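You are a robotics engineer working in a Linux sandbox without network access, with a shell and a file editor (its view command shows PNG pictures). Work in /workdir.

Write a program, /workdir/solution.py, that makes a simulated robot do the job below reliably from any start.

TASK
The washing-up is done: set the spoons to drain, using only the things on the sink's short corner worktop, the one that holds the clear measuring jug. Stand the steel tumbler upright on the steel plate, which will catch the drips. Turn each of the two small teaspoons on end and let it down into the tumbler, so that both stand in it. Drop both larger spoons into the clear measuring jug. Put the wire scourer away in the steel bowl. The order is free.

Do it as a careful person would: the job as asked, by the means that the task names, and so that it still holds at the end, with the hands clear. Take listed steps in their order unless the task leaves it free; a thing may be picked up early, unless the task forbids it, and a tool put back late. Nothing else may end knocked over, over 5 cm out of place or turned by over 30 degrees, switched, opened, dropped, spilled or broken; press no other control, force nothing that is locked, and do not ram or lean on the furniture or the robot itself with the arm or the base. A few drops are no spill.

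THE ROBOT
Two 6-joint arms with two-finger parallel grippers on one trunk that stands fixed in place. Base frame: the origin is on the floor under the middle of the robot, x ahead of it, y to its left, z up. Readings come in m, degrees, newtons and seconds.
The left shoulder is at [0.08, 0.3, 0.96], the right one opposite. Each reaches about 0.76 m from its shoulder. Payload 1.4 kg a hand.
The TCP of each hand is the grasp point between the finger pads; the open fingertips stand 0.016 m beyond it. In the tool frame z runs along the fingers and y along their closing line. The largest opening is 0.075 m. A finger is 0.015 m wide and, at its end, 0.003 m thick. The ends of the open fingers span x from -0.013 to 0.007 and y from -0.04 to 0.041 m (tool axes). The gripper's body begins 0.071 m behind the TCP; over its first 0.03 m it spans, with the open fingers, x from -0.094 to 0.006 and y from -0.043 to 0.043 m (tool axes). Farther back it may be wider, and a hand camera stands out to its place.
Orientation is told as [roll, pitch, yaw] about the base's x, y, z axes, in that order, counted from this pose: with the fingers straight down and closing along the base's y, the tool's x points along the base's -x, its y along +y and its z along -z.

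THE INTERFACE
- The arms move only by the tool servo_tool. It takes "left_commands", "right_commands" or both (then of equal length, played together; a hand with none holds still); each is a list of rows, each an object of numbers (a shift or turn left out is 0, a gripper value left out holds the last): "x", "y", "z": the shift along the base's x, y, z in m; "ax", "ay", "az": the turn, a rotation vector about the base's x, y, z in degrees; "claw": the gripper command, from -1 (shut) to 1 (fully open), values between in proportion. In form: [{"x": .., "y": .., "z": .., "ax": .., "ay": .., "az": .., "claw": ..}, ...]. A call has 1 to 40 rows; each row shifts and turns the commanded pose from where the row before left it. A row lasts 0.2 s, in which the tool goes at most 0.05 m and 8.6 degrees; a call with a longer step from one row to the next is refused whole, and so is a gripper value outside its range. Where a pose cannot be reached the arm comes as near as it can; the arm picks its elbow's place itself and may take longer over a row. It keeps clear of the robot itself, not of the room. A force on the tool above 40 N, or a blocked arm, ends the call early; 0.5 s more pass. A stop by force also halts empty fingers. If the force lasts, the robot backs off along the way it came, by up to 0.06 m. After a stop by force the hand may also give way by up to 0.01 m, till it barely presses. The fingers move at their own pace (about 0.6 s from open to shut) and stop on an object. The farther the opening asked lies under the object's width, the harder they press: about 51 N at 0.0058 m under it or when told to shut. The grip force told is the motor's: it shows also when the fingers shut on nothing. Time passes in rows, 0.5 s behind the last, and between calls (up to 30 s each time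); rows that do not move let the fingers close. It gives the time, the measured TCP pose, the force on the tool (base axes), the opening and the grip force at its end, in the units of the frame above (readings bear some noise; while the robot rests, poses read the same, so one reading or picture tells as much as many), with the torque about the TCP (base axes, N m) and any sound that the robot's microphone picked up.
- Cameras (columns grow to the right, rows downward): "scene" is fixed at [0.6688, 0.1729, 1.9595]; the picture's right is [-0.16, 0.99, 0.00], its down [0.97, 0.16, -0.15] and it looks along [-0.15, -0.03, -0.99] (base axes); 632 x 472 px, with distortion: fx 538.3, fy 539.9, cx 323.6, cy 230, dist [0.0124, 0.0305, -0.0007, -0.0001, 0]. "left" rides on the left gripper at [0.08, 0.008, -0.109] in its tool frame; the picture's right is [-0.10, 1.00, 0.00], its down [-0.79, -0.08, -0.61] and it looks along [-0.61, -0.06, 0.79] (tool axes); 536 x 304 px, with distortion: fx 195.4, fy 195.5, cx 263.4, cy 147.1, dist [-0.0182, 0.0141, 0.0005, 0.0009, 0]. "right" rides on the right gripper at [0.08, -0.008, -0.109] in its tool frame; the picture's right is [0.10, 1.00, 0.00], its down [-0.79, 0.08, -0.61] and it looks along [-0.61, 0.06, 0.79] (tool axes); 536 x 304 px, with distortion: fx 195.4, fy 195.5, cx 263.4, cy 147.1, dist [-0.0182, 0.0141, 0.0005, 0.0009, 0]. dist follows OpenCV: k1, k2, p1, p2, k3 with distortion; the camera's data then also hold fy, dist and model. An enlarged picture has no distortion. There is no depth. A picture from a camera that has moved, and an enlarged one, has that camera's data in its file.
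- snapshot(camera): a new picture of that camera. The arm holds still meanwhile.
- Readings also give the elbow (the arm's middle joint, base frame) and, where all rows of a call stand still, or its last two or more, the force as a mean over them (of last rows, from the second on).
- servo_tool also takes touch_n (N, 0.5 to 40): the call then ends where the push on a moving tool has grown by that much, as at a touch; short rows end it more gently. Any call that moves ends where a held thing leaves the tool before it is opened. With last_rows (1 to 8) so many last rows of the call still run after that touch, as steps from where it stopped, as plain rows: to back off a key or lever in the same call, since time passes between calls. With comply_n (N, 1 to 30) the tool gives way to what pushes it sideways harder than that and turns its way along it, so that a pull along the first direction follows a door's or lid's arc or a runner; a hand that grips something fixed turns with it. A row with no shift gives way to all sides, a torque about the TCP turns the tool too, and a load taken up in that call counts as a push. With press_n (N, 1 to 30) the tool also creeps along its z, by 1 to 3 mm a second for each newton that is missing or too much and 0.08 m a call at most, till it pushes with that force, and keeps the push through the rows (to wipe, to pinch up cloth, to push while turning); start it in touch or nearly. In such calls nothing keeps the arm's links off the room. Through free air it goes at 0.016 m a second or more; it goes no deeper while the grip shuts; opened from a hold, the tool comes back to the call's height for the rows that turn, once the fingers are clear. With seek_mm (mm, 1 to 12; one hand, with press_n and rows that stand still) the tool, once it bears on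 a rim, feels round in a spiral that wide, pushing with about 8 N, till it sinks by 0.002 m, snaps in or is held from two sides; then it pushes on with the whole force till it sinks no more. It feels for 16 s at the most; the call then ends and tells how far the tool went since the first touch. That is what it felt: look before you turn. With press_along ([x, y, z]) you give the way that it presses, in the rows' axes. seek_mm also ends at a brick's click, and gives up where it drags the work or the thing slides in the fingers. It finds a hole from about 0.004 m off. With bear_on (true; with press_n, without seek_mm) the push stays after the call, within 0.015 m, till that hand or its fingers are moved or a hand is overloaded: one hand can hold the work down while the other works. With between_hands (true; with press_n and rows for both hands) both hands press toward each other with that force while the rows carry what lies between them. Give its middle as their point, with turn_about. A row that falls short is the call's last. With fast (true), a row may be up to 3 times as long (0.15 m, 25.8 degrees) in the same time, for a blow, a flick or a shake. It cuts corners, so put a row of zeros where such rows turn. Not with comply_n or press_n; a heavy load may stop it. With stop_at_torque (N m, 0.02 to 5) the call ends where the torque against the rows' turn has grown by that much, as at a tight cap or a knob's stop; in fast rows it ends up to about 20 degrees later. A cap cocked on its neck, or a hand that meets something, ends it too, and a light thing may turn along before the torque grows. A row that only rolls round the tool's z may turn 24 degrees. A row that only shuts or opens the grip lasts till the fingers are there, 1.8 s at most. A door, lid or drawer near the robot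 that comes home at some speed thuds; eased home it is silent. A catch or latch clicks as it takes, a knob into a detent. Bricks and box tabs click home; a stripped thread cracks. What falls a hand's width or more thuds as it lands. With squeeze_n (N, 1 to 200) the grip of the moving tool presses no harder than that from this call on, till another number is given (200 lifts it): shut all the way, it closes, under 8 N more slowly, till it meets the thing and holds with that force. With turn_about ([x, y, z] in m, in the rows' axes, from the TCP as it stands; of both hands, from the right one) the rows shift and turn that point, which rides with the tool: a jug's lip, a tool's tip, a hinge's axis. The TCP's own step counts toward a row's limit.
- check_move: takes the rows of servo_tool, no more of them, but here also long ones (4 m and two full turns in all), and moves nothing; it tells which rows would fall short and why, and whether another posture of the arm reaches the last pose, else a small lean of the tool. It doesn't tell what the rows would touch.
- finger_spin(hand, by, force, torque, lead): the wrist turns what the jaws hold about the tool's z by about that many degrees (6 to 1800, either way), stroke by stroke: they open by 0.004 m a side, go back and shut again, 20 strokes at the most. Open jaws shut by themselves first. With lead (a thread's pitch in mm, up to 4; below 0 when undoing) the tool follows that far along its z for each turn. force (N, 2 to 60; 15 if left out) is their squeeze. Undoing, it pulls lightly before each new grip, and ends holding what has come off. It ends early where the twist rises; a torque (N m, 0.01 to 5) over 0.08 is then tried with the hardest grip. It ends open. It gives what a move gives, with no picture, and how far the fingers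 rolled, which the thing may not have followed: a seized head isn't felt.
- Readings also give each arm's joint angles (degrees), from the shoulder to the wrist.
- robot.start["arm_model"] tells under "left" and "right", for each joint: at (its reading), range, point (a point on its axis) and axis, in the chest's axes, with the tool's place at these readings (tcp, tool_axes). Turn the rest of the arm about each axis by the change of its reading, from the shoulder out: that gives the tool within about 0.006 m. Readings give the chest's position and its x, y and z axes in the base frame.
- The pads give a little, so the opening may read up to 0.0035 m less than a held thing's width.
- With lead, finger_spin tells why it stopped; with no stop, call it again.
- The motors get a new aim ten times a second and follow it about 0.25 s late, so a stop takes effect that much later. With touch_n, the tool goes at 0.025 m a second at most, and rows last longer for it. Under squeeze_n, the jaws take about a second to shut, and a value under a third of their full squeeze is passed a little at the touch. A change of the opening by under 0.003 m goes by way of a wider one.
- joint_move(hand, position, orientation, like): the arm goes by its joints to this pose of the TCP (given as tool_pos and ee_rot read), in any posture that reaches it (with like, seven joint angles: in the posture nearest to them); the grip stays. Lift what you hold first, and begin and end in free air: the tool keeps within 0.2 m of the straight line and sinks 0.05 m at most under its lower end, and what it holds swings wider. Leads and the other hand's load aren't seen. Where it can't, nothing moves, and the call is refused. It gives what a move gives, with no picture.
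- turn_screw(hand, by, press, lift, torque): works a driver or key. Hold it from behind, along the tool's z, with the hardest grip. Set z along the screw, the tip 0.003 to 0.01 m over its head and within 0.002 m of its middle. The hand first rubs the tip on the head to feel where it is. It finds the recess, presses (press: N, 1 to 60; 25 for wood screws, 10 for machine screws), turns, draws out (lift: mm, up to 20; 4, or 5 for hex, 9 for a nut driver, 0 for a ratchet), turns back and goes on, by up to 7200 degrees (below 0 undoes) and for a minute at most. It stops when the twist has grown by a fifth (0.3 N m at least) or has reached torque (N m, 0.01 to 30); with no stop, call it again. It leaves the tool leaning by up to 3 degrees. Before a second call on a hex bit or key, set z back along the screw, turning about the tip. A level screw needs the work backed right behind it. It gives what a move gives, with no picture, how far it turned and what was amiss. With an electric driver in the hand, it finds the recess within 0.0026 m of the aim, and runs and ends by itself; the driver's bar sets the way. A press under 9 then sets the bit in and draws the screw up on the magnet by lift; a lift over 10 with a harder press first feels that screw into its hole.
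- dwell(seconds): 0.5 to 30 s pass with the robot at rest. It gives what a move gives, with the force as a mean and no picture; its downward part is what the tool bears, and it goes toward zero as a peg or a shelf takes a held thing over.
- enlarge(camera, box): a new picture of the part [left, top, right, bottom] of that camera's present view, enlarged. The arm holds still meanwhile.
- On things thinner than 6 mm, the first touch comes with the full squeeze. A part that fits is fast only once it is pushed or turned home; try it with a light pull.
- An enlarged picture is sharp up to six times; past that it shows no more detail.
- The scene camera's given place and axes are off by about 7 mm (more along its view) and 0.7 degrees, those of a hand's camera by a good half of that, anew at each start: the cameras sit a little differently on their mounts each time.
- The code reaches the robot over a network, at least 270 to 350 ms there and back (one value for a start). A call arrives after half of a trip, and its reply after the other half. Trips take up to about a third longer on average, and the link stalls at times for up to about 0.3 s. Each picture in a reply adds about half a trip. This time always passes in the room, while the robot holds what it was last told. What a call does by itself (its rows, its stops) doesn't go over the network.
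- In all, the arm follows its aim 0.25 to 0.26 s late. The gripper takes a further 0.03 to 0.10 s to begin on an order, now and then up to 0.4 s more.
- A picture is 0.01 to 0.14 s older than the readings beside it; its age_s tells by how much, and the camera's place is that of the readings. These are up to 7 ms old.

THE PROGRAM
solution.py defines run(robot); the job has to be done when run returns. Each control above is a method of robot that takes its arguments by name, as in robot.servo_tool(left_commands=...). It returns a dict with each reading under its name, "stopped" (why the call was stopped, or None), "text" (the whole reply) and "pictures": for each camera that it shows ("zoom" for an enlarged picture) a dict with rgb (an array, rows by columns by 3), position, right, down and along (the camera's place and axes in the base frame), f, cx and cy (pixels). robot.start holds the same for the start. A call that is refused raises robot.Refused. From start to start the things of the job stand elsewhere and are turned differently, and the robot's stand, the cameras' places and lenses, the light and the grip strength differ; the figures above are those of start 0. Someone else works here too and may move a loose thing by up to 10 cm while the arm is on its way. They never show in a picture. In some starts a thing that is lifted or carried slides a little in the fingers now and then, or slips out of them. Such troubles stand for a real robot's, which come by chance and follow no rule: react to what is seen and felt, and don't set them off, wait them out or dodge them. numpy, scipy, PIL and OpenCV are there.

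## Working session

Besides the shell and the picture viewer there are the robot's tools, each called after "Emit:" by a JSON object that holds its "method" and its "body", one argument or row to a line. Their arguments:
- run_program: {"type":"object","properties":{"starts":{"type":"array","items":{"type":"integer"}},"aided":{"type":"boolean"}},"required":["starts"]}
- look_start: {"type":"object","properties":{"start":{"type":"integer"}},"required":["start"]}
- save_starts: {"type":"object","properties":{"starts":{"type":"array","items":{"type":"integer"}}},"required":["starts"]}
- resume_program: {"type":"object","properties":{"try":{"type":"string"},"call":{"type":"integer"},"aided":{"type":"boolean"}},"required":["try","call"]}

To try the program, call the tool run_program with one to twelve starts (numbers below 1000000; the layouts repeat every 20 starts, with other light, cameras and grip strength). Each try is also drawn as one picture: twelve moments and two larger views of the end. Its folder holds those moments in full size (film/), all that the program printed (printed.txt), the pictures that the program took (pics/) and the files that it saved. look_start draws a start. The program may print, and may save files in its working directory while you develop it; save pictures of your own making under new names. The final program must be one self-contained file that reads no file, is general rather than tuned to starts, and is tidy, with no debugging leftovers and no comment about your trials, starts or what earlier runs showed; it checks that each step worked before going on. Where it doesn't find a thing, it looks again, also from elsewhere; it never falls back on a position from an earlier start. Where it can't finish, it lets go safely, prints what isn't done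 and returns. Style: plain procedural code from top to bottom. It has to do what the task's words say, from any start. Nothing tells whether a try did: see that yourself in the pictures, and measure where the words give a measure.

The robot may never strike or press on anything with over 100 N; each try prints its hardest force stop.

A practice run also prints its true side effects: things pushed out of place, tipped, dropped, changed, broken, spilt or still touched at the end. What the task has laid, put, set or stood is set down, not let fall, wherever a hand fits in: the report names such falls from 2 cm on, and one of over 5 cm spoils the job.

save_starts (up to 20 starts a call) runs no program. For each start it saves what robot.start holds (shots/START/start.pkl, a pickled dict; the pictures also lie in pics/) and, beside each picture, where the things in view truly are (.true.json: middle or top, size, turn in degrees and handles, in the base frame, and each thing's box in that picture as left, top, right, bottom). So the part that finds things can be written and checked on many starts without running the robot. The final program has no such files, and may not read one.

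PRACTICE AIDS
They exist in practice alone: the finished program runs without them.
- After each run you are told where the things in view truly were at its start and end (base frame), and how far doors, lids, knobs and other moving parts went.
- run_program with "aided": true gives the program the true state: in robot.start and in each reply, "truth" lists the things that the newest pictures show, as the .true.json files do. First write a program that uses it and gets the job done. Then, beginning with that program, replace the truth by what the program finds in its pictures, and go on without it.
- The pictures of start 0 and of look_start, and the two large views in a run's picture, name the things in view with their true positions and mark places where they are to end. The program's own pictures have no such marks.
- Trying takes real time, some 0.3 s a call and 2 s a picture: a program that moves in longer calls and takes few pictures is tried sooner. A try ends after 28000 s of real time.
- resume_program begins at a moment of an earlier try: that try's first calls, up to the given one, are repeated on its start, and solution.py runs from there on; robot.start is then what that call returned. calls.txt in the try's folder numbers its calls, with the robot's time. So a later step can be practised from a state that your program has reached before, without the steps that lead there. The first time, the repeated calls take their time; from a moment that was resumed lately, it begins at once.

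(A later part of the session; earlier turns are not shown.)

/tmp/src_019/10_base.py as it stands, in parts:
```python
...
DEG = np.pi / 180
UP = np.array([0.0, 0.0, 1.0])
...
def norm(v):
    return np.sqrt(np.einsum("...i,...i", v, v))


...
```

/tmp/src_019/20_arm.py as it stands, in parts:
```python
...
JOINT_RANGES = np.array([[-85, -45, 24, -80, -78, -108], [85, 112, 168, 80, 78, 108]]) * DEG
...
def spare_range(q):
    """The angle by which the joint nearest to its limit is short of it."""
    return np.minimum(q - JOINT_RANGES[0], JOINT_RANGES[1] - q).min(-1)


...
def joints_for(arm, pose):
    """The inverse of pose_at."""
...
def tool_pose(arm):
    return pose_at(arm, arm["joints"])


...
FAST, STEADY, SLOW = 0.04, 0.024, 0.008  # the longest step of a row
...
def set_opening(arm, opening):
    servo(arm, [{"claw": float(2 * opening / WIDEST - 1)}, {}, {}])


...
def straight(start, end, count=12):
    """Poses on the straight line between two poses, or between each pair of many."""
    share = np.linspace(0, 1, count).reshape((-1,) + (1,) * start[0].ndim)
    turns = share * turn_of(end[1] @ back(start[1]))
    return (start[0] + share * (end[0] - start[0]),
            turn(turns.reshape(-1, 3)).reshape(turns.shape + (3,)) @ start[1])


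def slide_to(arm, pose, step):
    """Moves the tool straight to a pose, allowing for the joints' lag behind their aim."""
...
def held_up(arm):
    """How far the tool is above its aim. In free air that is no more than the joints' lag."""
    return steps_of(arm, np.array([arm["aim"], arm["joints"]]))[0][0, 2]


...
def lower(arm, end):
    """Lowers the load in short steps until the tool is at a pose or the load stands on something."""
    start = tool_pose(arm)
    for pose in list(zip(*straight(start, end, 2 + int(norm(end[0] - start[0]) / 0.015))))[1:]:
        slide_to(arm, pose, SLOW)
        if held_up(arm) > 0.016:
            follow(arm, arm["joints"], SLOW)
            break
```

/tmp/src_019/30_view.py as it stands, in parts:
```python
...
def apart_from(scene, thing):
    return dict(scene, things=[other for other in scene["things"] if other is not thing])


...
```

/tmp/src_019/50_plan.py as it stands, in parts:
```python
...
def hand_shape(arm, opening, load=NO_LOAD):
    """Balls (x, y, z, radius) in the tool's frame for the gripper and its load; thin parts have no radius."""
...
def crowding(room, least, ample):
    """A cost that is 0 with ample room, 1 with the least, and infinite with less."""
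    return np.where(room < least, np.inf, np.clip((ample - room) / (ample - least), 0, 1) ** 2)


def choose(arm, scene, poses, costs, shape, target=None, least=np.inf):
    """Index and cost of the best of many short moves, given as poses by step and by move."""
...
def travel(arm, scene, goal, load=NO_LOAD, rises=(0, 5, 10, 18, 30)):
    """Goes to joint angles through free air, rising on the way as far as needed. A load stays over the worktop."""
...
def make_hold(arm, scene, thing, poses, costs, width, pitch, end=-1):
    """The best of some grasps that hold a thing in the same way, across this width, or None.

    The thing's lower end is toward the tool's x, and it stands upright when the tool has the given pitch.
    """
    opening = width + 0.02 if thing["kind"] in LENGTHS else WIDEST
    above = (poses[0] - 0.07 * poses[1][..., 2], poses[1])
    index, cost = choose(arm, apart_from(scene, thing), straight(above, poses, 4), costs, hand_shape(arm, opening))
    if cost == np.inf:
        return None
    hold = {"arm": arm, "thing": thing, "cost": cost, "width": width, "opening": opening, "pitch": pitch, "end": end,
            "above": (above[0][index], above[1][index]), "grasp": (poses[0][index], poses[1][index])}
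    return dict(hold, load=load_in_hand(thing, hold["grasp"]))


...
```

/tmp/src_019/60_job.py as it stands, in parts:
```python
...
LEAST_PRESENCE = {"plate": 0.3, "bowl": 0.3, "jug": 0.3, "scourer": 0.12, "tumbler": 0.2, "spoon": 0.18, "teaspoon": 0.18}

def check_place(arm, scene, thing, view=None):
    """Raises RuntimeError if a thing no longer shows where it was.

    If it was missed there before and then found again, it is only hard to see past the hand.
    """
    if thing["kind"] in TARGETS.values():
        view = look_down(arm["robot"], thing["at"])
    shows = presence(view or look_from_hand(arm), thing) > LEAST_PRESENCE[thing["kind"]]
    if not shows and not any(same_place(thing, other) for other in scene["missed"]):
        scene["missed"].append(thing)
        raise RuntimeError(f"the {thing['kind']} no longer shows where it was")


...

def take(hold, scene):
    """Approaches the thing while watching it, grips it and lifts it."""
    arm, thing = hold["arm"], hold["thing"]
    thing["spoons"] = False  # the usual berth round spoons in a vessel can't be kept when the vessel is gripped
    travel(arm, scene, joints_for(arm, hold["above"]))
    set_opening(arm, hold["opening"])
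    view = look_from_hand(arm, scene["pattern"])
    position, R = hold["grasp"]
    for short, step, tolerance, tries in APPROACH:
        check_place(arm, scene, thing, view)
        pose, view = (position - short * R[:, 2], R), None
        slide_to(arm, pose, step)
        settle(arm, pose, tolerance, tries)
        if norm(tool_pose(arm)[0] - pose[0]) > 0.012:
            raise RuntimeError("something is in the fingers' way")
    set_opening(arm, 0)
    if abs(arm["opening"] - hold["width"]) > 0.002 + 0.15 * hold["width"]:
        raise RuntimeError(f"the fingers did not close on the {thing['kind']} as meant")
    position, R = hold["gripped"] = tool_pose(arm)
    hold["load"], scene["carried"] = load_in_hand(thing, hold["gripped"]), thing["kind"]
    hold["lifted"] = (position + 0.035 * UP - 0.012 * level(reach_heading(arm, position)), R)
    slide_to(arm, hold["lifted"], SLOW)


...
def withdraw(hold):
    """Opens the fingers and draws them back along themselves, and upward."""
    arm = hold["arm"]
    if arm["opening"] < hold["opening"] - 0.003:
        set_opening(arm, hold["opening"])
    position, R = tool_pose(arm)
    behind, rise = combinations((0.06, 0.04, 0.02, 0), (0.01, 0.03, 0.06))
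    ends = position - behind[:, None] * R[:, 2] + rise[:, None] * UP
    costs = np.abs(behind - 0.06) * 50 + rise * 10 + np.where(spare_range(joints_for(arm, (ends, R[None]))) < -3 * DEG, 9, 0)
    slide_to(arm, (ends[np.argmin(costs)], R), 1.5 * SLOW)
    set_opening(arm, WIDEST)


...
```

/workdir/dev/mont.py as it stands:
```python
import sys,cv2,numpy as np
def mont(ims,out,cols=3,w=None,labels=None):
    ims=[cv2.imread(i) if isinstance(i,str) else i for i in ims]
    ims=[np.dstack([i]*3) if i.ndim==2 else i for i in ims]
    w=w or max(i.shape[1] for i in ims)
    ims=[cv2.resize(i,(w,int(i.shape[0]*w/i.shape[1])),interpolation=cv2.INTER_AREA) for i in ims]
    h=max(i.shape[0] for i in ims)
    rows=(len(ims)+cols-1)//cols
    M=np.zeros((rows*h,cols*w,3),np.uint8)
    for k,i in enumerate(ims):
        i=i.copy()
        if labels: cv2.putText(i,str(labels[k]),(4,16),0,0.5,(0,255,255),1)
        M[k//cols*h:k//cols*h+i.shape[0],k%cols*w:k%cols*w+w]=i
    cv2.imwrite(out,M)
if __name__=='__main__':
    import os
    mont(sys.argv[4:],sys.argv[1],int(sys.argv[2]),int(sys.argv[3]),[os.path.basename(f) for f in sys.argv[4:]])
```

```bash
cd /workdir; cat dev/data.py dev/t_plan.py dev/replay.py; cat runs/020_start148/calls.txt | head -80
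```

```text
import sys,pickle,glob,os,time; sys.path.insert(0,'/workdir/dev')
for f in sorted(glob.glob('/workdir/src/*.py')): exec(open(f).read())
from mont import mont
np.set_printoptions(precision=3,suppress=True,linewidth=170)
def load(f):
    d=pickle.load(open(f,'rb'));l=d['light'].astype(np.float32)
    return make_view(d['eye'],l,np.unpackbits(d['seen'])[:l.size].reshape(l.shape)>0),d['truth']
def truth_things(tr):
    th=[]
    for u in tr or []:
        k=u['name'].split()[-1]
        if 'centre' in u and (k in SHAPES or k in LENGTHS):
            p=np.array(u['centre'][:2])-(0.0155*level(u['yaw']*DEG)[:2] if k=='jug' else 0)
            th.append(dict(kind=k,at=np.r_[p,u['foot_top_z'][0]],yaw=u['yaw']*DEG,tilt=u['tilt'],score=1))
    return th
def crop(view,p,h=80,s=2):
    c=flatten(view,p).astype(int);im=np.pad(view['light'],200,mode='edge')[c[0]+200-h:c[0]+200+h,c[1]+200-h:c[1]+200+h]
    return cv2.resize(np.uint8(np.clip((im-3.0)/2.6,0,1)*255),None,fx=s,fy=s,interpolation=cv2.INTER_CUBIC)
import sys,pickle,glob,json,time,types; sys.path.insert(0,'dev')
for f in sorted(glob.glob('src/*.py')): exec(open(f).read())
np.set_printoptions(precision=3,suppress=True,linewidth=160)
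def from_truth(tr):
    th=[]
    for u in tr:
        k=u['name'].split()[-1]
        if 'centre' in u and (k in SHAPES or k in LENGTHS):
            p=np.array(u['centre'][:2])-(0.0155*level(u['yaw']*DEG)[:2] if k=='jug' else 0)
            th.append(dict(kind=k,at=np.r_[p,TOP],yaw=u['yaw']*DEG,score=1))
    return th
def load(s):
    d=pickle.load(open(f'shots/{s}/start.pkl','rb'));robot=types.SimpleNamespace(start=d)
    b=find_bounds(join_views(d['pictures']['scene'],[]))
    b['wall']=(round((b['wall'][0]+.6*b['wall'][1]+(0.02 if s==14 else -0.008))/0.05)*0.05,0)
    return robot,dict(bounds=b,failed=[],things=from_truth(json.load(open(f'shots/{s}/pics/000_scene.true.json'))['things']))
def describe(h,scene):
    if h is None: return 'NONE'
    t=h['thing'];s=f"{t['kind'][:3]} {h['arm']['side'][0]} c{h['cost']:.1f}/{h['total']:.1f} b{h['pitch']/DEG:.0f}"
    if t['kind'] in LENGTHS: s+=f" e{h['end']} l{norm(lower_end(h))*100:.0f} g{np.arcsin(sideways(h))/DEG:.0f}"
    if h['target'] is None: return s+' RELAY'
    P,c=plan_release(h,apart_from(scene,t),h['target']);tg=h['target'];p,R=zip(*P)
    e=p[-1]+R[-1]@lower_end(h)-tg['at'];hd=reach_heading(h['arm'],tg['at']);s+=f" o{e@level(hd)*1e3:.0f},{e@level(hd+np.pi/2)*1e3:.0f} L{(-np.arcsin(R[-1][2,2])-h['pitch'])/DEG:.0f}"
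    fall=(p[-1]+h['load']@R[-1].T)[:,2].min()-tg['at'][2]-SHAPES[tg['kind']][3]
    return s+f" p{-np.arcsin(R[-1][2,2])/DEG:.0f} f{fall*1000:.0f}"
import os;LEAN=float(os.environ.get('LEAN',0))*DEG
if __name__=='__main__':
  for s in map(int,sys.argv[1:]) if len(sys.argv)>1 else range(20):
    robot,scene=load(s);arms=[make_arm(robot,'left'),make_arm(robot,'right')];t0=time.time();o=[]
    for a in arms: a['errors'][3]=2*DEG
    get=lambda k:[t for t in scene['things'] if t['kind']==k]
    for kind,tk in (('scourer','bowl'),('tumbler','plate'),('spoon','jug'),('teaspoon','tumbler')):
        for t in get(kind):
            tg=get(tk)[0];h=plan_step(arms if kind=='scourer' else arms[:1],scene,t,tg);o.append(describe(h,scene))
            if kind=='tumbler':
                P,c=plan_release(h,apart_from(scene,t),tg);p,R=zip(*P);t['at']=p[-1]+R[-1]@lower_end(h);o[-1]+=f" s{norm(t['at']-tg['at'])*1000:.0f}"
            else:
                scene=apart_from(scene,t);tg['spoons']=kind in LENGTHS
                if tg['spoons']: tg['standing']=standing_spoon(kind,tg,reach_heading(arms[0],tg['at'])+LEAN,0. if kind=='spoon' else 0.6)
    print(s,' | '.join(o),'%.0fs'%(time.time()-t0),flush=True)
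"""replay(run, upto, source=None): runs the run's own program on its logged replies, up to a call; returns (globals, traceback frames)."""
import sys,pickle,io,types
class Done(Exception): pass
def replay(run,upto,patch=None,source=None):
    L=pickle.load(open(run+'/log.pkl','rb'))
    src=source or open(run+'/solution.py').read().split('import pickle,traceback')[0]
    G={};exec(src,G)
    class R:
        start=L[0][2];n=0
        class Refused(Exception): pass
        def __getattr__(s,name):
            def call(**kw):
                R.n+=1
                if R.n>=upto: raise Done()
                assert L[R.n][0]==name,(R.n,name,L[R.n][0])
                return L[R.n][2]
            return call
    if patch: patch(G,R)
    try: G['run'](R())
    except Done:
        tb=sys.exc_info()[2];F={}
        while tb: F[tb.tb_frame.f_code.co_name]=tb.tb_frame.f_locals;tb=tb.tb_next
        return G,F
    return G,{}
1 4.0 s servo_tool
2 6.8 s servo_tool
3 7.2 s snapshot
4 7.7 s enlarge
5 8.2 s enlarge
6 8.8 s enlarge
7 9.3 s enlarge
8 9.9 s enlarge
9 10.4 s enlarge
10 10.9 s enlarge
11 11.5 s enlarge
12 12.1 s enlarge
13 26.8 s servo_tool
14 27.1 s enlarge
15 32.0 s servo_tool
16 32.3 s snapshot
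17 42.2 s servo_tool
18 42.5 s snapshot
19 47.8 s servo_tool
20 48.1 s snapshot
21 56.7 s servo_tool
22 57.0 s snapshot
23 64.0 s servo_tool
24 64.3 s snapshot
25 68.5 s servo_tool
26 68.8 s snapshot
27 75.9 s servo_tool
28 76.2 s snapshot
29 76.8 s enlarge
30 77.3 s enlarge
31 77.8 s enlarge
32 78.4 s enlarge
33 78.9 s enlarge
34 79.5 s enlarge
35 80.0 s enlarge
36 80.5 s enlarge
37 81.1 s enlarge
38 99.4 s servo_tool
39 100.9 s servo_tool
40 101.2 s snapshot
41 102.4 s snapshot
42 102.9 s enlarge
43 106.0 s servo_tool
44 107.5 s servo_tool
45 107.9 s snapshot
46 108.5 s enlarge
47 109.0 s enlarge
48 109.5 s enlarge
49 110.0 s enlarge
50 110.6 s enlarge
51 111.1 s enlarge
52 111.6 s enlarge
53 112.2 s enlarge
54 112.7 s enlarge
55 129.3 s servo_tool
56 129.7 s snapshot
57 139.6 s servo_tool
58 139.9 s snapshot
59 145.2 s servo_tool
60 145.6 s snapshot
61 153.9 s servo_tool
62 154.2 s snapshot
63 160.8 s servo_tool
64 161.2 s snapshot
65 165.3 s servo_tool
66 165.7 s snapshot
67 172.0 s servo_tool
68 172.4 s snapshot
69 172.9 s enlarge
70 173.5 s enlarge
71 174.0 s enlarge
72 174.5 s enlarge
73 175.1 s enlarge
74 175.6 s enlarge
75 176.1 s enlarge
76 176.6 s enlarge
77 177.2 s enlarge
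78 212.0 s servo_tool
79 212.4 s enlarge
80 217.1 s servo_tool
```

```bash
cd /workdir; python3 - <<'E'
from PIL import Image
a=Image.open('runs/020_start148/pics/036_scene.png');b=Image.open('runs/020_start148/pics/050_scene.png');c=Image.open('runs/020_start148/pics/054_scene.png');d=Image.open('runs/020_start148/pics/049_left.png')
W=Image.new('RGB',(1264,944));W.paste(a,(0,0));W.paste(b,(632,0));W.paste(c,(0,472));W.paste(d,(632,472));W.save('view/t148.png')
E
```

```text
(no output)
```

View /workdir/view/t148.png

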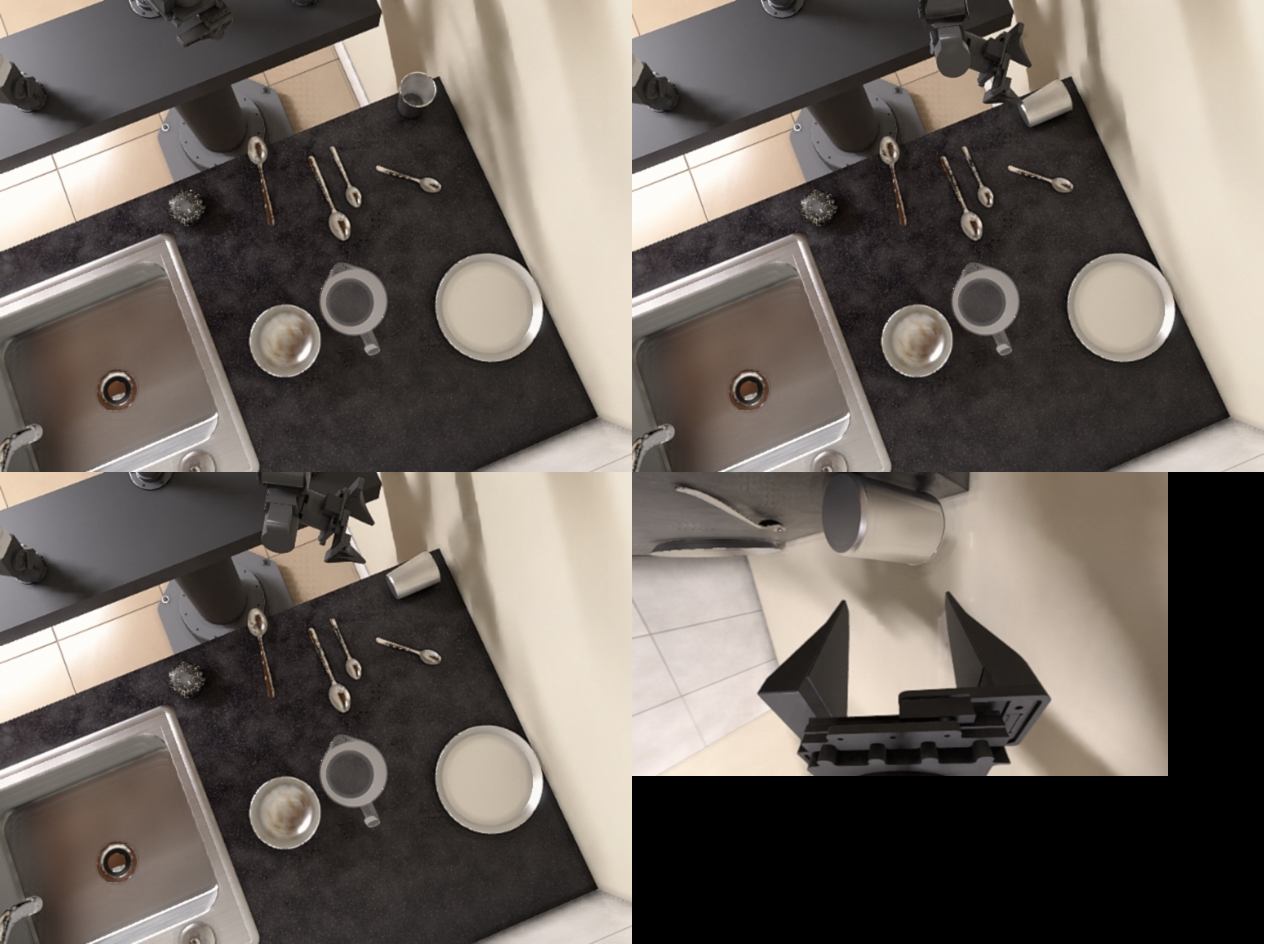

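```bash
cd /workdir; for d in runs/*; do if [ -f $d/out.txt ]; then awk -v d=$d '/^HOLD/{h=$2} /^STOP/{print d, h, substr($0,1,110)}' $d/out.txt; fi; done | head -70; echo; grep -H . runs/019*/printed.txt runs/020*/printed.txt | grep -v "job is done" | cut -c1-190
```

```text
runs/009_start2  STOP 78 stopped in row 11 (left hand): the held thing left the tool; the commanded pose is now the measured on
runs/009_start2  STOP 140 stopped in row 8 (left hand): the held thing left the tool; the commanded pose is now the measured on
runs/010_start18  STOP 18 stopped in row 11 (left hand): the arm was blocked; the commanded pose is now the measured one | clock
runs/010_start19  STOP 108 stopped in row 13 (left hand): the held thing left the tool; the commanded pose is now the measured o
runs/011_start10 tumbler STOP 105 stopped in row 7 (left hand): the force on the tool passed its limit at 40 N (the readings are from a
runs/011_start18 teaspoon STOP 192 stopped in row 1 (left hand): the held thing left the tool; the commanded pose is now the measured on
runs/011_start18 spoon STOP 325 stopped in row 4 (left hand): the arm was blocked (hand on something outside); the commanded pose is 
runs/011_start9 spoon STOP 304 stopped in row 11 (left hand): the held thing left the tool; the commanded pose is now the measured o
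runs/011_start9 spoon STOP 331 stopped in row 8 (left hand): the held thing left the tool; the commanded pose is now the measured on
runs/013_start18  STOP 24 left hand out of reach, approached as far as the arm can row 8 (row 8: joint 4 at its end (1 is at the
runs/014_start108 spoon STOP 221 stopped in row 1 (left hand): the held thing left the tool; the commanded pose is now the measured on
runs/015_start118 spoon STOP 154 stopped in row 8 (left hand): the held thing left the tool; the commanded pose is now the measured on
runs/017_start132 spoon STOP 181 stopped in row 9 (left hand): the held thing left the tool; the commanded pose is now the measured on
runs/017_start132 teaspoon STOP 247 stopped in row 1 (left hand): the held thing left the tool; the commanded pose is now the measured on
runs/021_start149 teaspoon STOP 142 stopped in row 4 (left hand): the force on the tool passed its limit at 40 N (the readings are from a
runs/021_start149 teaspoon STOP 143 stopped in row 1 (left hand): the force on the tool passed its limit at 40 N (the readings are from a
runs/021_start149 teaspoon STOP 144 stopped in row 6 (left hand): the force on the tool passed its limit at 40 N (the readings are from a
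runs/021_start149 teaspoon STOP 145 stopped in row 5 (left hand): the force on the tool passed its limit at 40 N (the readings are from a
runs/021_start149 teaspoon STOP 199 stopped in row 3 (left hand): the force on the tool passed its limit at 40 N (the readings are from a
runs/021_start149 teaspoon STOP 200 stopped in row 3 (left hand): the force on the tool passed its limit at 40 N (the readings are from a
runs/021_start149 teaspoon STOP 201 stopped in row 4 (left hand): the force on the tool passed its limit at 40 N (the readings are from a
runs/021_start149 teaspoon STOP 202 stopped in row 3 (left hand): the force on the tool passed its limit at 40 N (the readings are from a
runs/021_start149 spoon STOP 336 stopped in row 5 (left hand): the held thing left the tool; the commanded pose is now the measured on
runs/021_start149 teaspoon STOP 354 stopped in row 2 (left hand): the force on the tool passed its limit at 40 N (the readings are from a
runs/021_start149 teaspoon STOP 412 stopped in row 4 (left hand): the force on the tool passed its limit at 40 N (the readings are from a
runs/021_start149 teaspoon STOP 413 stopped in row 5 (left hand): the force on the tool passed its limit at 40 N (the readings are from a
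runs/021_start149 teaspoon STOP 414 stopped in row 4 (left hand): the force on the tool passed its limit at 40 N (the readings are from a
runs/021_start149 teaspoon STOP 415 stopped in row 4 (left hand): the force on the tool passed its limit at 40 N (the readings are from a
runs/021_start149 teaspoon STOP 439 stopped in row 1 (left hand): the held thing left the tool; the commanded pose is now the measured on

runs/019_start151/printed.txt:put: the left arm stopped: stopped in row 1 (left hand): the held thing left the tool; the commanded pose is now the measured one
runs/019_start157/printed.txt:take: the scourer no longer shows where it was
runs/020_start140/printed.txt:take: the teaspoon no longer shows where it was
runs/020_start141/printed.txt:take: the tumbler no longer shows where it was
runs/020_start141/printed.txt:put: the left arm stopped: stopped in row 9 (left hand): the held thing left the tool; the commanded pose is now the measured one
runs/020_start141/printed.txt:take: the spoon no longer shows where it was
runs/020_start141/printed.txt:put: the left arm stopped: stopped in row 14 (left hand): the held thing left the tool; the commanded pose is now the measured one
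runs/020_start142/printed.txt:take: the scourer no longer shows where it was
runs/020_start143/printed.txt:take: the tumbler no longer shows where it was
runs/020_start144/printed.txt:put: the left arm stopped: stopped in row 1 (left hand): the held thing left the tool; the commanded pose is now the measured one
runs/020_start145/printed.txt:take: the fingers did not close on the scourer as meant
runs/020_start146/printed.txt:take: the scourer no longer shows where it was
runs/020_start146/printed.txt:put: the load does not go down
runs/020_start147/printed.txt:put: the tumbler no longer shows where it was
runs/020_start148/printed.txt:take: the tumbler no longer shows where it was
runs/020_start148/printed.txt:travel: there is no free way
runs/020_start148/printed.txt:travel: there is no free way
runs/020_start148/printed.txt:travel: there is no free way
runs/020_start148/printed.txt:take: the tumbler no longer shows where it was
runs/020_start148/printed.txt:take: the fingers did not close on the tumbler as meant
runs/020_start148/printed.txt:Not done: the teaspoon has not been brought to the tumbler.
runs/020_start148/printed.txt:Not done: the teaspoon has not been brought to the tumbler.
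runs/020_start148/printed.txt:Not done: a tumbler could not be found.
runs/020_start149/printed.txt:take: the left arm stopped: stopped in row 2 (left hand): the force on the tool passed its limit at 40 N (the readings are from after the stop); the commanded p
runs/020_start149/printed.txt:withdraw: the left arm stopped: stopped in row 4 (left hand): the force on the tool passed its limit at 40 N (the readings are from after the stop); the command
runs/020_start149/printed.txt:withdraw: a pose is out of reach
runs/020_start149/printed.txt:withdraw: a pose is out of reach
runs/020_start149/printed.txt:travel: the left arm stopped: stopped in row 3 (left hand): the force on the tool passed its limit at 40 N (the readings are from after the stop); the commanded
runs/020_start149/printed.txt:put: the left arm stopped: stopped in row 9 (left hand): the held thing left the tool; the commanded pose is now the measured one
```

```bash
cd /workdir; ls dev/data | wc -l; ls dev/data | head -20; cat dev/t_all.py; cat dev/mkdata.py; cat dev/mont.py
```

```text
269
005_start20_004.pkl
005_start23_004.pkl
005_start27_004.pkl
005_start33_004.pkl
006_start40_004.pkl
007_start41_004.pkl
007_start42_004.pkl
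008_start1_003.pkl
008_start1_154.pkl
009_start0_003.pkl
009_start0_186.pkl
009_start2_003.pkl
009_start2_145.pkl
009_start3_003.pkl
009_start3_134.pkl
009_start4_003.pkl
009_start4_152.pkl
009_start5_003.pkl
009_start5_167.pkl
009_start6_003.pkl
exec(open('dev/data.py').read())
ims=[];lab=[]
part=int(os.environ.get('PART',-1))
for n,f in enumerate(sorted(glob.glob('dev/data/*'))):
    if len(sys.argv)>1 and not any(a in f for a in sys.argv[1:]): continue
    if part>=0 and n%2!=part: continue
    v,tr=load(f);th=truth_things(tr);b=find_bounds(v);t0=time.time()
    scene={'bounds':b,'things':[],'put away':{},'failed':[{'lifted':1}]};find_things(v,scene,[]);found=scene['things'];o=f[9:-4];off=found[0]['at']-[t for t in th if t['kind']=='plate'][0]['at']
    for t in found:
        c=[u for u in th if u['kind']==t['kind']];u=min(c,key=lambda u:norm((u['at']+off-t['at'])[:2]));e=norm((u['at']+off-t['at'])[:2])
        o+=f" {t['kind'][:3]} {t['score']:.2f}"
        if t.get('face_down'): o+='d'
        if e>0.015: o+=f"!{e*1000:.0f}"+'['+','.join(f"{inside_by(b,k,t['at'])*1000:.0f}" for k in b)+']'
        if t['kind']=='jug':
            d=((t['yaw']-u['yaw'])/DEG+180)%360-180
            if abs(d)>12: o+=f' yaw!{d:.0f}'
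    n=sum(u['kind'] in LENGTHS and u['at'][2]<0.823 and abs(u['tilt'])%180<20 for u in th)
    print(o,'| lying',n,'%.1fs'%(time.time()-t0),flush=True)
    if len(sys.argv)>1: ims.append(np.dstack([np.uint8(np.clip((v['light']-3)/2.6,0,1)*255)[50:800,50:950]]*3));lab.append(f[9:-4])
if ims: mont(ims,'view/a.png',2,800,lab)
import sys,pickle,glob,os
for f in sorted(glob.glob('src/[13]*.py')): exec(open(f).read())
for f in sorted(glob.glob('runs/*/log.pkl')):
    name=f.split('/')[1]
    if name<'005' or glob.glob(f'dev/data/{name}_*'): continue
    L=pickle.load(open(f,'rb'))
    if len(L[0])==2: L=[('enlarge' if t=='tile' else 'x',{'camera':'scene'},r) for t,r in L]
    for i,(n,kw,r) in enumerate(L):
        if n!='start' and 'scene' in (r.get('pictures') or {}):
            t=[]
            for m,k,s in L[i+1:]:
                if m!='enlarge' or k['camera']!='scene': break
                t.append(s['pictures']['zoom'])
            if len(t)>=4:
                v=join_views(r['pictures']['scene'],t)
                pickle.dump(dict(eye=v['eye'],light=v['light'].astype(np.float16),seen=np.packbits(rectify(r['pictures']['scene'])[1]),truth=r.get('truth')),open(f'dev/data/{name}_{i:03d}.pkl','wb'))
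import sys,cv2,numpy as np
def mont(ims,out,cols=3,w=None,labels=None):
    ims=[cv2.imread(i) if isinstance(i,str) else i for i in ims]
    ims=[np.dstack([i]*3) if i.ndim==2 else i for i in ims]
    w=w or max(i.shape[1] for i in ims)
    ims=[cv2.resize(i,(w,int(i.shape[0]*w/i.shape[1])),interpolation=cv2.INTER_AREA) for i in ims]
    h=max(i.shape[0] for i in ims)
    rows=(len(ims)+cols-1)//cols
    M=np.zeros((rows*h,cols*w,3),np.uint8)
    for k,i in enumerate(ims):
        i=i.copy()
        if labels: cv2.putText(i,str(labels[k]),(4,16),0,0.5,(0,255,255),1)
        M[k//cols*h:k//cols*h+i.shape[0],k%cols*w:k%cols*w+w]=i
    cv2.imwrite(out,M)
if __name__=='__main__':
    import os
    mont(sys.argv[4:],sys.argv[1],int(sys.argv[2]),int(sys.argv[3]),[os.path.basename(f) for f in sys.argv[4:]])
```

```bash
cd /workdir; python3 - <<'E'
import re
def sub(f,a,b):
    s=open(f).read();assert s.count(a)==1,(f,a,s.count(a));open(f,'w').write(s.replace(a,b))
sub('src/20_arm.py','''    start = tool_pose(arm)
    for pose in list(zip(*straight(start, end, 2 + int(norm(end[0] - start[0]) / 0.015))))[1:]:
        slide_to(arm, pose, SLOW)
        if held_up(arm) > 0.016:
''','''    start = tool_pose(arm)
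    for done, pose in enumerate(list(zip(*straight(start, end, 2 + int(norm(end[0] - start[0]) / 0.015))))[1:]):
        slide_to(arm, pose, SLOW)
        if done and held_up(arm) > 0.016 and tool_pose(arm)[0][2] > pose[0][2] + 0.006:
''')
sub('src/50_plan.py','''    index, cost = choose(arm, apart_from(scene, thing), straight(above, poses, 4), costs, hand_shape(arm, opening))
''','''    way = straight(above, poses, 4)
    costs = costs + 12 * crowding(joints_for(arm, way)[..., 2].min(0), JOINT_RANGES[0, 2], 48 * DEG)  # a stretched elbow
    index, cost = choose(arm, apart_from(scene, thing), way, costs, hand_shape(arm, opening))
''')
sub('src/60_job.py','''def check_place(arm, scene, thing, view=None):''','''def check_place(arm, scene, thing, view=None, margin=0.0):''')
sub('src/60_job.py','''> LEAST_PRESENCE[thing["kind"]]
''','''> LEAST_PRESENCE[thing["kind"]] + margin
''')
sub('src/60_job.py','''def take(hold, scene):
    """Approaches the thing while watching it, grips it and lifts it."""
    arm, thing = hold["arm"], hold["thing"]
    thing["spoons"] = False  # the usual berth round spoons in a vessel can't be kept when the vessel is gripped
    travel(arm, scene, joints_for(arm, hold["above"]))
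    set_opening(arm, hold["opening"])
''','''def come_near(hold, scene):
    """Brings the hand before the thing. The tumbler tips easily, so the hand comes down to it while watching it."""
    arm, thing, (position, R) = hold["arm"], hold["thing"], hold["above"]
    stops = [(position + rise * UP, R) for rise in (0.085, 0.055, 0.03) if thing["kind"] == "tumbler"]
    stops = [pose for pose in stops if spare_range(joints_for(arm, pose)) > 0] + [hold["above"]]
    travel(arm, scene, joints_for(arm, stops[0]))
    for pose in stops[1:]:
        check_place(arm, scene, thing, margin=0.2)
        slide_to(arm, pose, 1.5 * SLOW)


def take(hold, scene):
    """Approaches the thing while watching it, grips it and lifts it."""
    arm, thing = hold["arm"], hold["thing"]
    thing["spoons"] = False  # the usual berth round spoons in a vessel can't be kept when the vessel is gripped
    come_near(hold, scene)
    set_opening(arm, hold["opening"])
''')
sub('src/60_job.py','''    costs = np.abs(behind - 0.06) * 50 + rise * 10 + np.where(spare_range(joints_for(arm, (ends, R[None]))) < -3 * DEG, 9, 0)
''','''    costs = 50 * np.abs(behind - 0.06) + (10 if "lifted" in hold else -10) * rise
    costs += 9 * (spare_range(joints_for(arm, (ends, R[None]))) < -3 * DEG)
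''')
E
export OMP_NUM_THREADS=1 OPENBLAS_NUM_THREADS=1
(python3 dev/t_plan.py 0 1 2 3 4 5 6 7 8 9 > /tmp/plan_b0.txt 2>&1 &) ; python3 dev/t_plan.py 10 11 12 13 14 15 16 17 18 19 > /tmp/plan_b1.txt 2>&1; sleep 20; cat /tmp/plan_b0.txt /tmp/plan_b1.txt; ls /tmp/plan_new*
```

```text
0 sco r c1.0/5.5 b60 o23,-0 L-24 p36 f8 | tum l c0.0/0.0 b25 o0,0 L-0 p25 f-2 s2 | spo l c1.8/2.3 b-20 e-1 l16 g-5 o-24,7 L12 p-8 f10 | spo l c0.7/3.3 b-10 e1 l14 g0 o-35,9 L12 p2 f20 | tea l c1.4/2.0 b20 e1 l9 g0 o-6,-0 L12 p32 f6 | tea l c1.3/1.9 b0 e1 l10 g0 o-12,0 L12 p12 f6 20s
1 sco l c0.0/1.5 b60 o9,0 L-4 p56 f5 | tum l c1.0/1.0 b30 o0,0 L-0 p30 f-2 s2 | spo l c0.6/1.0 b-10 e-1 l16 g0 o-25,-0 L6 p-4 f10 | spo l c0.0/3.2 b0 e1 l12 g0 o-36,-0 L12 p12 f32 | tea l c1.1/1.7 b0 e1 l10 g0 o-12,0 L12 p12 f6 | tea l c0.5/0.8 b0 e-1 l12 g0 o-12,0 L12 p12 f6 18s
2 sco l c0.0/1.9 b60 o10,-0 L-8 p52 f5 | tum l c0.0/0.0 b30 o0,0 L-0 p30 f-2 s2 | spo l c0.9/1.4 b-20 e-1 l16 g0 o-25,-0 L6 p-14 f10 | spo l c1.4/3.1 b-20 e-1 l16 g5 o-25,-20 L-0 p-20 f10 | tea l c0.7/0.9 b0 e-1 l12 g0 o-6,0 L12 p12 f6 | tea l c0.6/1.2 b-10 e-1 l12 g0 o-16,-0 L12 p2 f6 13s
3 sco l c0.0/1.5 b60 o9,-0 L-4 p56 f5 | tum l c1.0/2.4 b25 o-40,-0 L-0 p25 f-2 s40 | spo l c0.4/1.6 b0 e1 l13 g0 o-13,0 L12 p12 f20 | spo l c0.3/3.3 b0 e1 l13 g0 o-36,-0 L6 p6 f20 | tea l c0.7/2.7 b-10 e1 l9 g0 o-12,0 L18 p8 f12 | tea l c0.6/0.9 b-10 e-1 l12 g0 o-12,0 L12 p2 f6 17s
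4 sco r c1.0/5.5 b60 o23,-0 L-24 p36 f8 | tum l c1.1/1.4 b25 o-10,-0 L-0 p25 f-2 s10 | spo l c0.7/2.0 b-10 e1 l14 g0 o-13,0 L18 p8 f20 | spo l c0.6/3.7 b-20 e1 l14 g0 o-36,0 L18 p-2 f20 | tea l c1.0/1.3 b10 e-1 l11 g0 o-12,0 L6 p16 f6 | tea l c1.1/1.8 b0 e1 l10 g0 o-12,0 L12 p12 f6 19s
5 sco l c0.0/4.8 b60 o23,-0 L-24 p36 f8 | tum l c0.0/0.0 b25 o0,0 L-0 p25 f-2 s2 | spo l c0.7/2.0 b-10 e1 l14 g0 o-13,0 L18 p8 f20 | spo l c0.6/1.8 b-10 e-1 l16 g0 o-19,26 L6 p-4 f10 | tea l c0.0/6.7 b0 e-1 l6 g0 RELAY | tea l c0.5/0.8 b0 e-1 l12 g0 o-12,0 L12 p12 f6 17s
6 sco r c1.0/6.6 b60 o24,0 L-28 p32 f11 | tum l c3.7/4.0 b25 o-20,-0 L-0 p25 f-2 s20 | spo l c2.4/4.3 b-30 e-1 l16 g-10 o-35,9 L18 p-12 f20 | spo l c0.9/2.1 b-20 e-1 l16 g0 o-19,26 L12 p-8 f10 | tea l c1.7/2.3 b10 e1 l10 g0 o-6,0 L12 p22 f6 | tea l c0.6/0.9 b-10 e-1 l12 g0 o-12,0 L12 p2 f6 17s
7 sco l c0.0/2.8 b60 o21,-0 L-16 p44 f5 | tum l c0.0/0.0 b35 o0,0 L0 p35 f-2 s2 | spo l c0.6/1.0 b-10 e-1 l16 g0 o-13,0 L12 p2 f10 | spo l c0.6/2.0 b-10 e-1 l16 g0 o-19,-26 L-0 p-10 f10 | tea l c0.5/0.8 b0 e-1 l12 g0 o-12,-0 L12 p12 f6 | tea l c0.5/0.8 b0 e-1 l12 g0 o-12,-0 L12 p12 f6 17s
8 sco r c1.0/9.0 b60 o17,0 L-32 p28 f15 | tum l c0.5/1.8 b25 o-40,-0 L-0 p25 f-2 s40 | spo l c2.4/4.2 b-30 e-1 l16 g-10 o-35,9 L18 p-12 f20 | spo l c0.7/3.3 b-10 e1 l14 g0 o-35,-9 L12 p2 f20 | tea l c0.6/0.9 b-10 e-1 l12 g0 o0,0 L12 p2 f6 | tea l c0.6/0.9 b-10 e-1 l12 g0 o-12,-0 L12 p2 f6 19s
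9 sco l c0.0/7.5 b50 o14,0 L-20 p30 f11 | tum l c0.0/0.4 b25 o-20,-0 L-0 p25 f-2 s20 | spo l c2.5/4.8 b-30 e-1 l16 g10 o-29,21 L12 p-18 f10 | spo l c0.9/2.1 b-20 e-1 l16 g0 o-19,26 L6 p-14 f10 | tea l c1.1/1.3 b-10 e-1 l12 g0 o-12,-0 L12 p2 f6 | tea l c0.7/2.7 b-10 e1 l9 g0 o-12,-0 L18 p8 f12 15s
10 sco r c1.0/3.6 b70 o23,0 L-24 p46 f5 | tum l c0.0/0.0 b35 o0,0 L0 p35 f-2 s2 | spo l c0.6/1.0 b-10 e-1 l16 g0 o-25,-0 L6 p-4 f10 | spo l c0.7/3.5 b-10 e1 l14 g0 o-35,9 L12 p2 f20 | tea l c0.7/3.1 b-10 e1 l9 g0 o-16,-0 L18 p8 f12 | tea l c0.6/1.2 b-10 e-1 l12 g0 o-16,-0 L12 p2 f6 16s
11 sco l c0.0/6.4 b50 o22,0 L-20 p30 f11 | tum l c0.0/0.0 b25 o0,0 L-0 p25 f-2 s2 | spo l c0.7/2.0 b-10 e1 l14 g0 o-25,0 L18 p8 f20 | spo l c0.7/3.3 b-10 e1 l14 g0 o-35,-9 L12 p2 f20 | tea l c1.5/1.8 b-10 e-1 l12 g0 o0,0 L18 p8 f6 | tea l c0.6/1.2 b-10 e-1 l12 g0 o-16,-0 L12 p2 f6 20s
12 sco l c0.0/0.8 b50 o4,-0 L12 p62 f2 | tum l c0.0/0.0 b25 o0,0 L-0 p25 f-2 s2 | spo l c0.6/1.0 b-10 e-1 l16 g0 o-13,-0 L12 p2 f10 | spo l c0.1/3.6 b-10 e1 l12 g0 o-36,-0 L18 p8 f32 | tea l c1.1/1.7 b0 e1 l10 g0 o-12,0 L12 p12 f6 | tea l c0.5/0.8 b0 e-1 l12 g0 o-12,0 L12 p12 f6 17s
13 sco l c0.0/0.6 b60 o6,0 L8 p68 f2 | tum l c0.0/0.0 b25 o0,0 L-0 p25 f-2 s2 | spo l c0.7/2.0 b-10 e1 l14 g0 o-13,-0 L18 p8 f20 | spo l c0.0/3.5 b0 e1 l12 g0 o-36,-0 L18 p18 f32 | tea l c2.8/4.5 b0 e1 l9 g10 o-12,-0 L18 p18 f12 | tea l c0.5/0.8 b0 e-1 l12 g0 o-12,-0 L12 p12 f6 21s
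14 sco l c0.0/2.8 b60 o21,-0 L-16 p44 f5 | tum l c2.4/3.1 b25 o-30,0 L-0 p25 f-2 s30 | spo l c0.6/0.9 b-10 e-1 l16 g0 o-25,0 L12 p2 f10 | spo l c0.0/3.2 b0 e1 l12 g0 o-36,-0 L12 p12 f32 | tea l c1.1/1.7 b0 e1 l10 g0 o-12,-0 L12 p12 f6 | tea l c0.5/0.8 b0 e-1 l12 g0 o-12,-0 L6 p6 f6 19s
15 sco l c0.0/0.6 b70 o9,-0 L-4 p66 f2 | tum l c0.1/0.1 b30 o-10,-0 L-0 p30 f-2 s10 | spo l c0.2/7.0 b0 e-1 l9 g0 o0,0 L24 p24 f48 | spo l c0.5/1.6 b0 e-1 l16 g0 o-19,26 L12 p12 f10 | tea l c0.5/0.8 b0 e-1 l12 g0 o0,0 L12 p12 f6 | tea l c0.6/0.9 b-10 e-1 l12 g0 o-12,-0 L12 p2 f6 17s
16 sco r c1.0/5.2 b50 o20,-0 L-12 p38 f8 | tum l c1.1/1.1 b30 o0,0 L-0 p30 f-2 s2 | spo l c0.9/1.2 b-20 e-1 l16 g0 o-25,0 L12 p-8 f10 | spo l c0.9/2.1 b-20 e-1 l16 g0 o-19,26 L12 p-8 f10 | tea l c0.5/0.8 b0 e-1 l12 g0 o-6,-0 L12 p12 f6 | tea l c0.6/1.2 b-10 e-1 l12 g0 o-16,-0 L12 p2 f6 15s
17 sco r c1.0/3.2 b70 o14,0 L-20 p50 f5 | tum l c0.2/0.6 b25 o-20,0 L-0 p25 f-2 s20 | spo l c0.9/1.6 b-20 e-1 l16 g0 o-24,7 L12 p-8 f10 | spo l c0.7/3.7 b-10 e1 l14 g0 o-36,-0 L6 p-4 f20 | tea l c0.9/8.1 b-20 e1 l7 g5 RELAY | tea l c0.7/2.7 b-10 e1 l9 g0 o-12,-0 L18 p8 f12 19s
18 sco r c1.0/2.8 b60 o10,0 L-8 p52 f5 | tum l c0.1/0.1 b25 o0,0 L-0 p25 f-2 s2 | spo l c0.9/1.6 b-20 e-1 l16 g0 o-25,-0 L-0 p-20 f10 | spo l c0.9/3.4 b-20 e-1 l16 g0 o-13,20 L-6 p-26 f10 | tea l c1.7/2.3 b0 e1 l10 g0 o-12,0 L12 p12 f6 | tea l c0.6/1.2 b-10 e-1 l12 g0 o-17,-0 L12 p2 f6 13s
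19 sco l c0.0/7.6 b60 o17,0 L-32 p28 f11 | tum l c2.2/2.2 b25 o0,0 L-0 p25 f-2 s2 | spo l c4.1/4.6 b-20 e-1 l16 g-10 o-24,7 L12 p-8 f10 | spo l c0.4/4.6 b-20 e1 l13 g0 o-35,9 L24 p4 f32 | tea l c0.7/2.8 b-10 e1 l9 g0 o-16,-0 L18 p8 f12 | tea l c0.7/1.0 b0 e-1 l12 g0 o-12,0 L12 p12 f6 18s
/tmp/plan_new.txt
/tmp/plan_new2.txt
```

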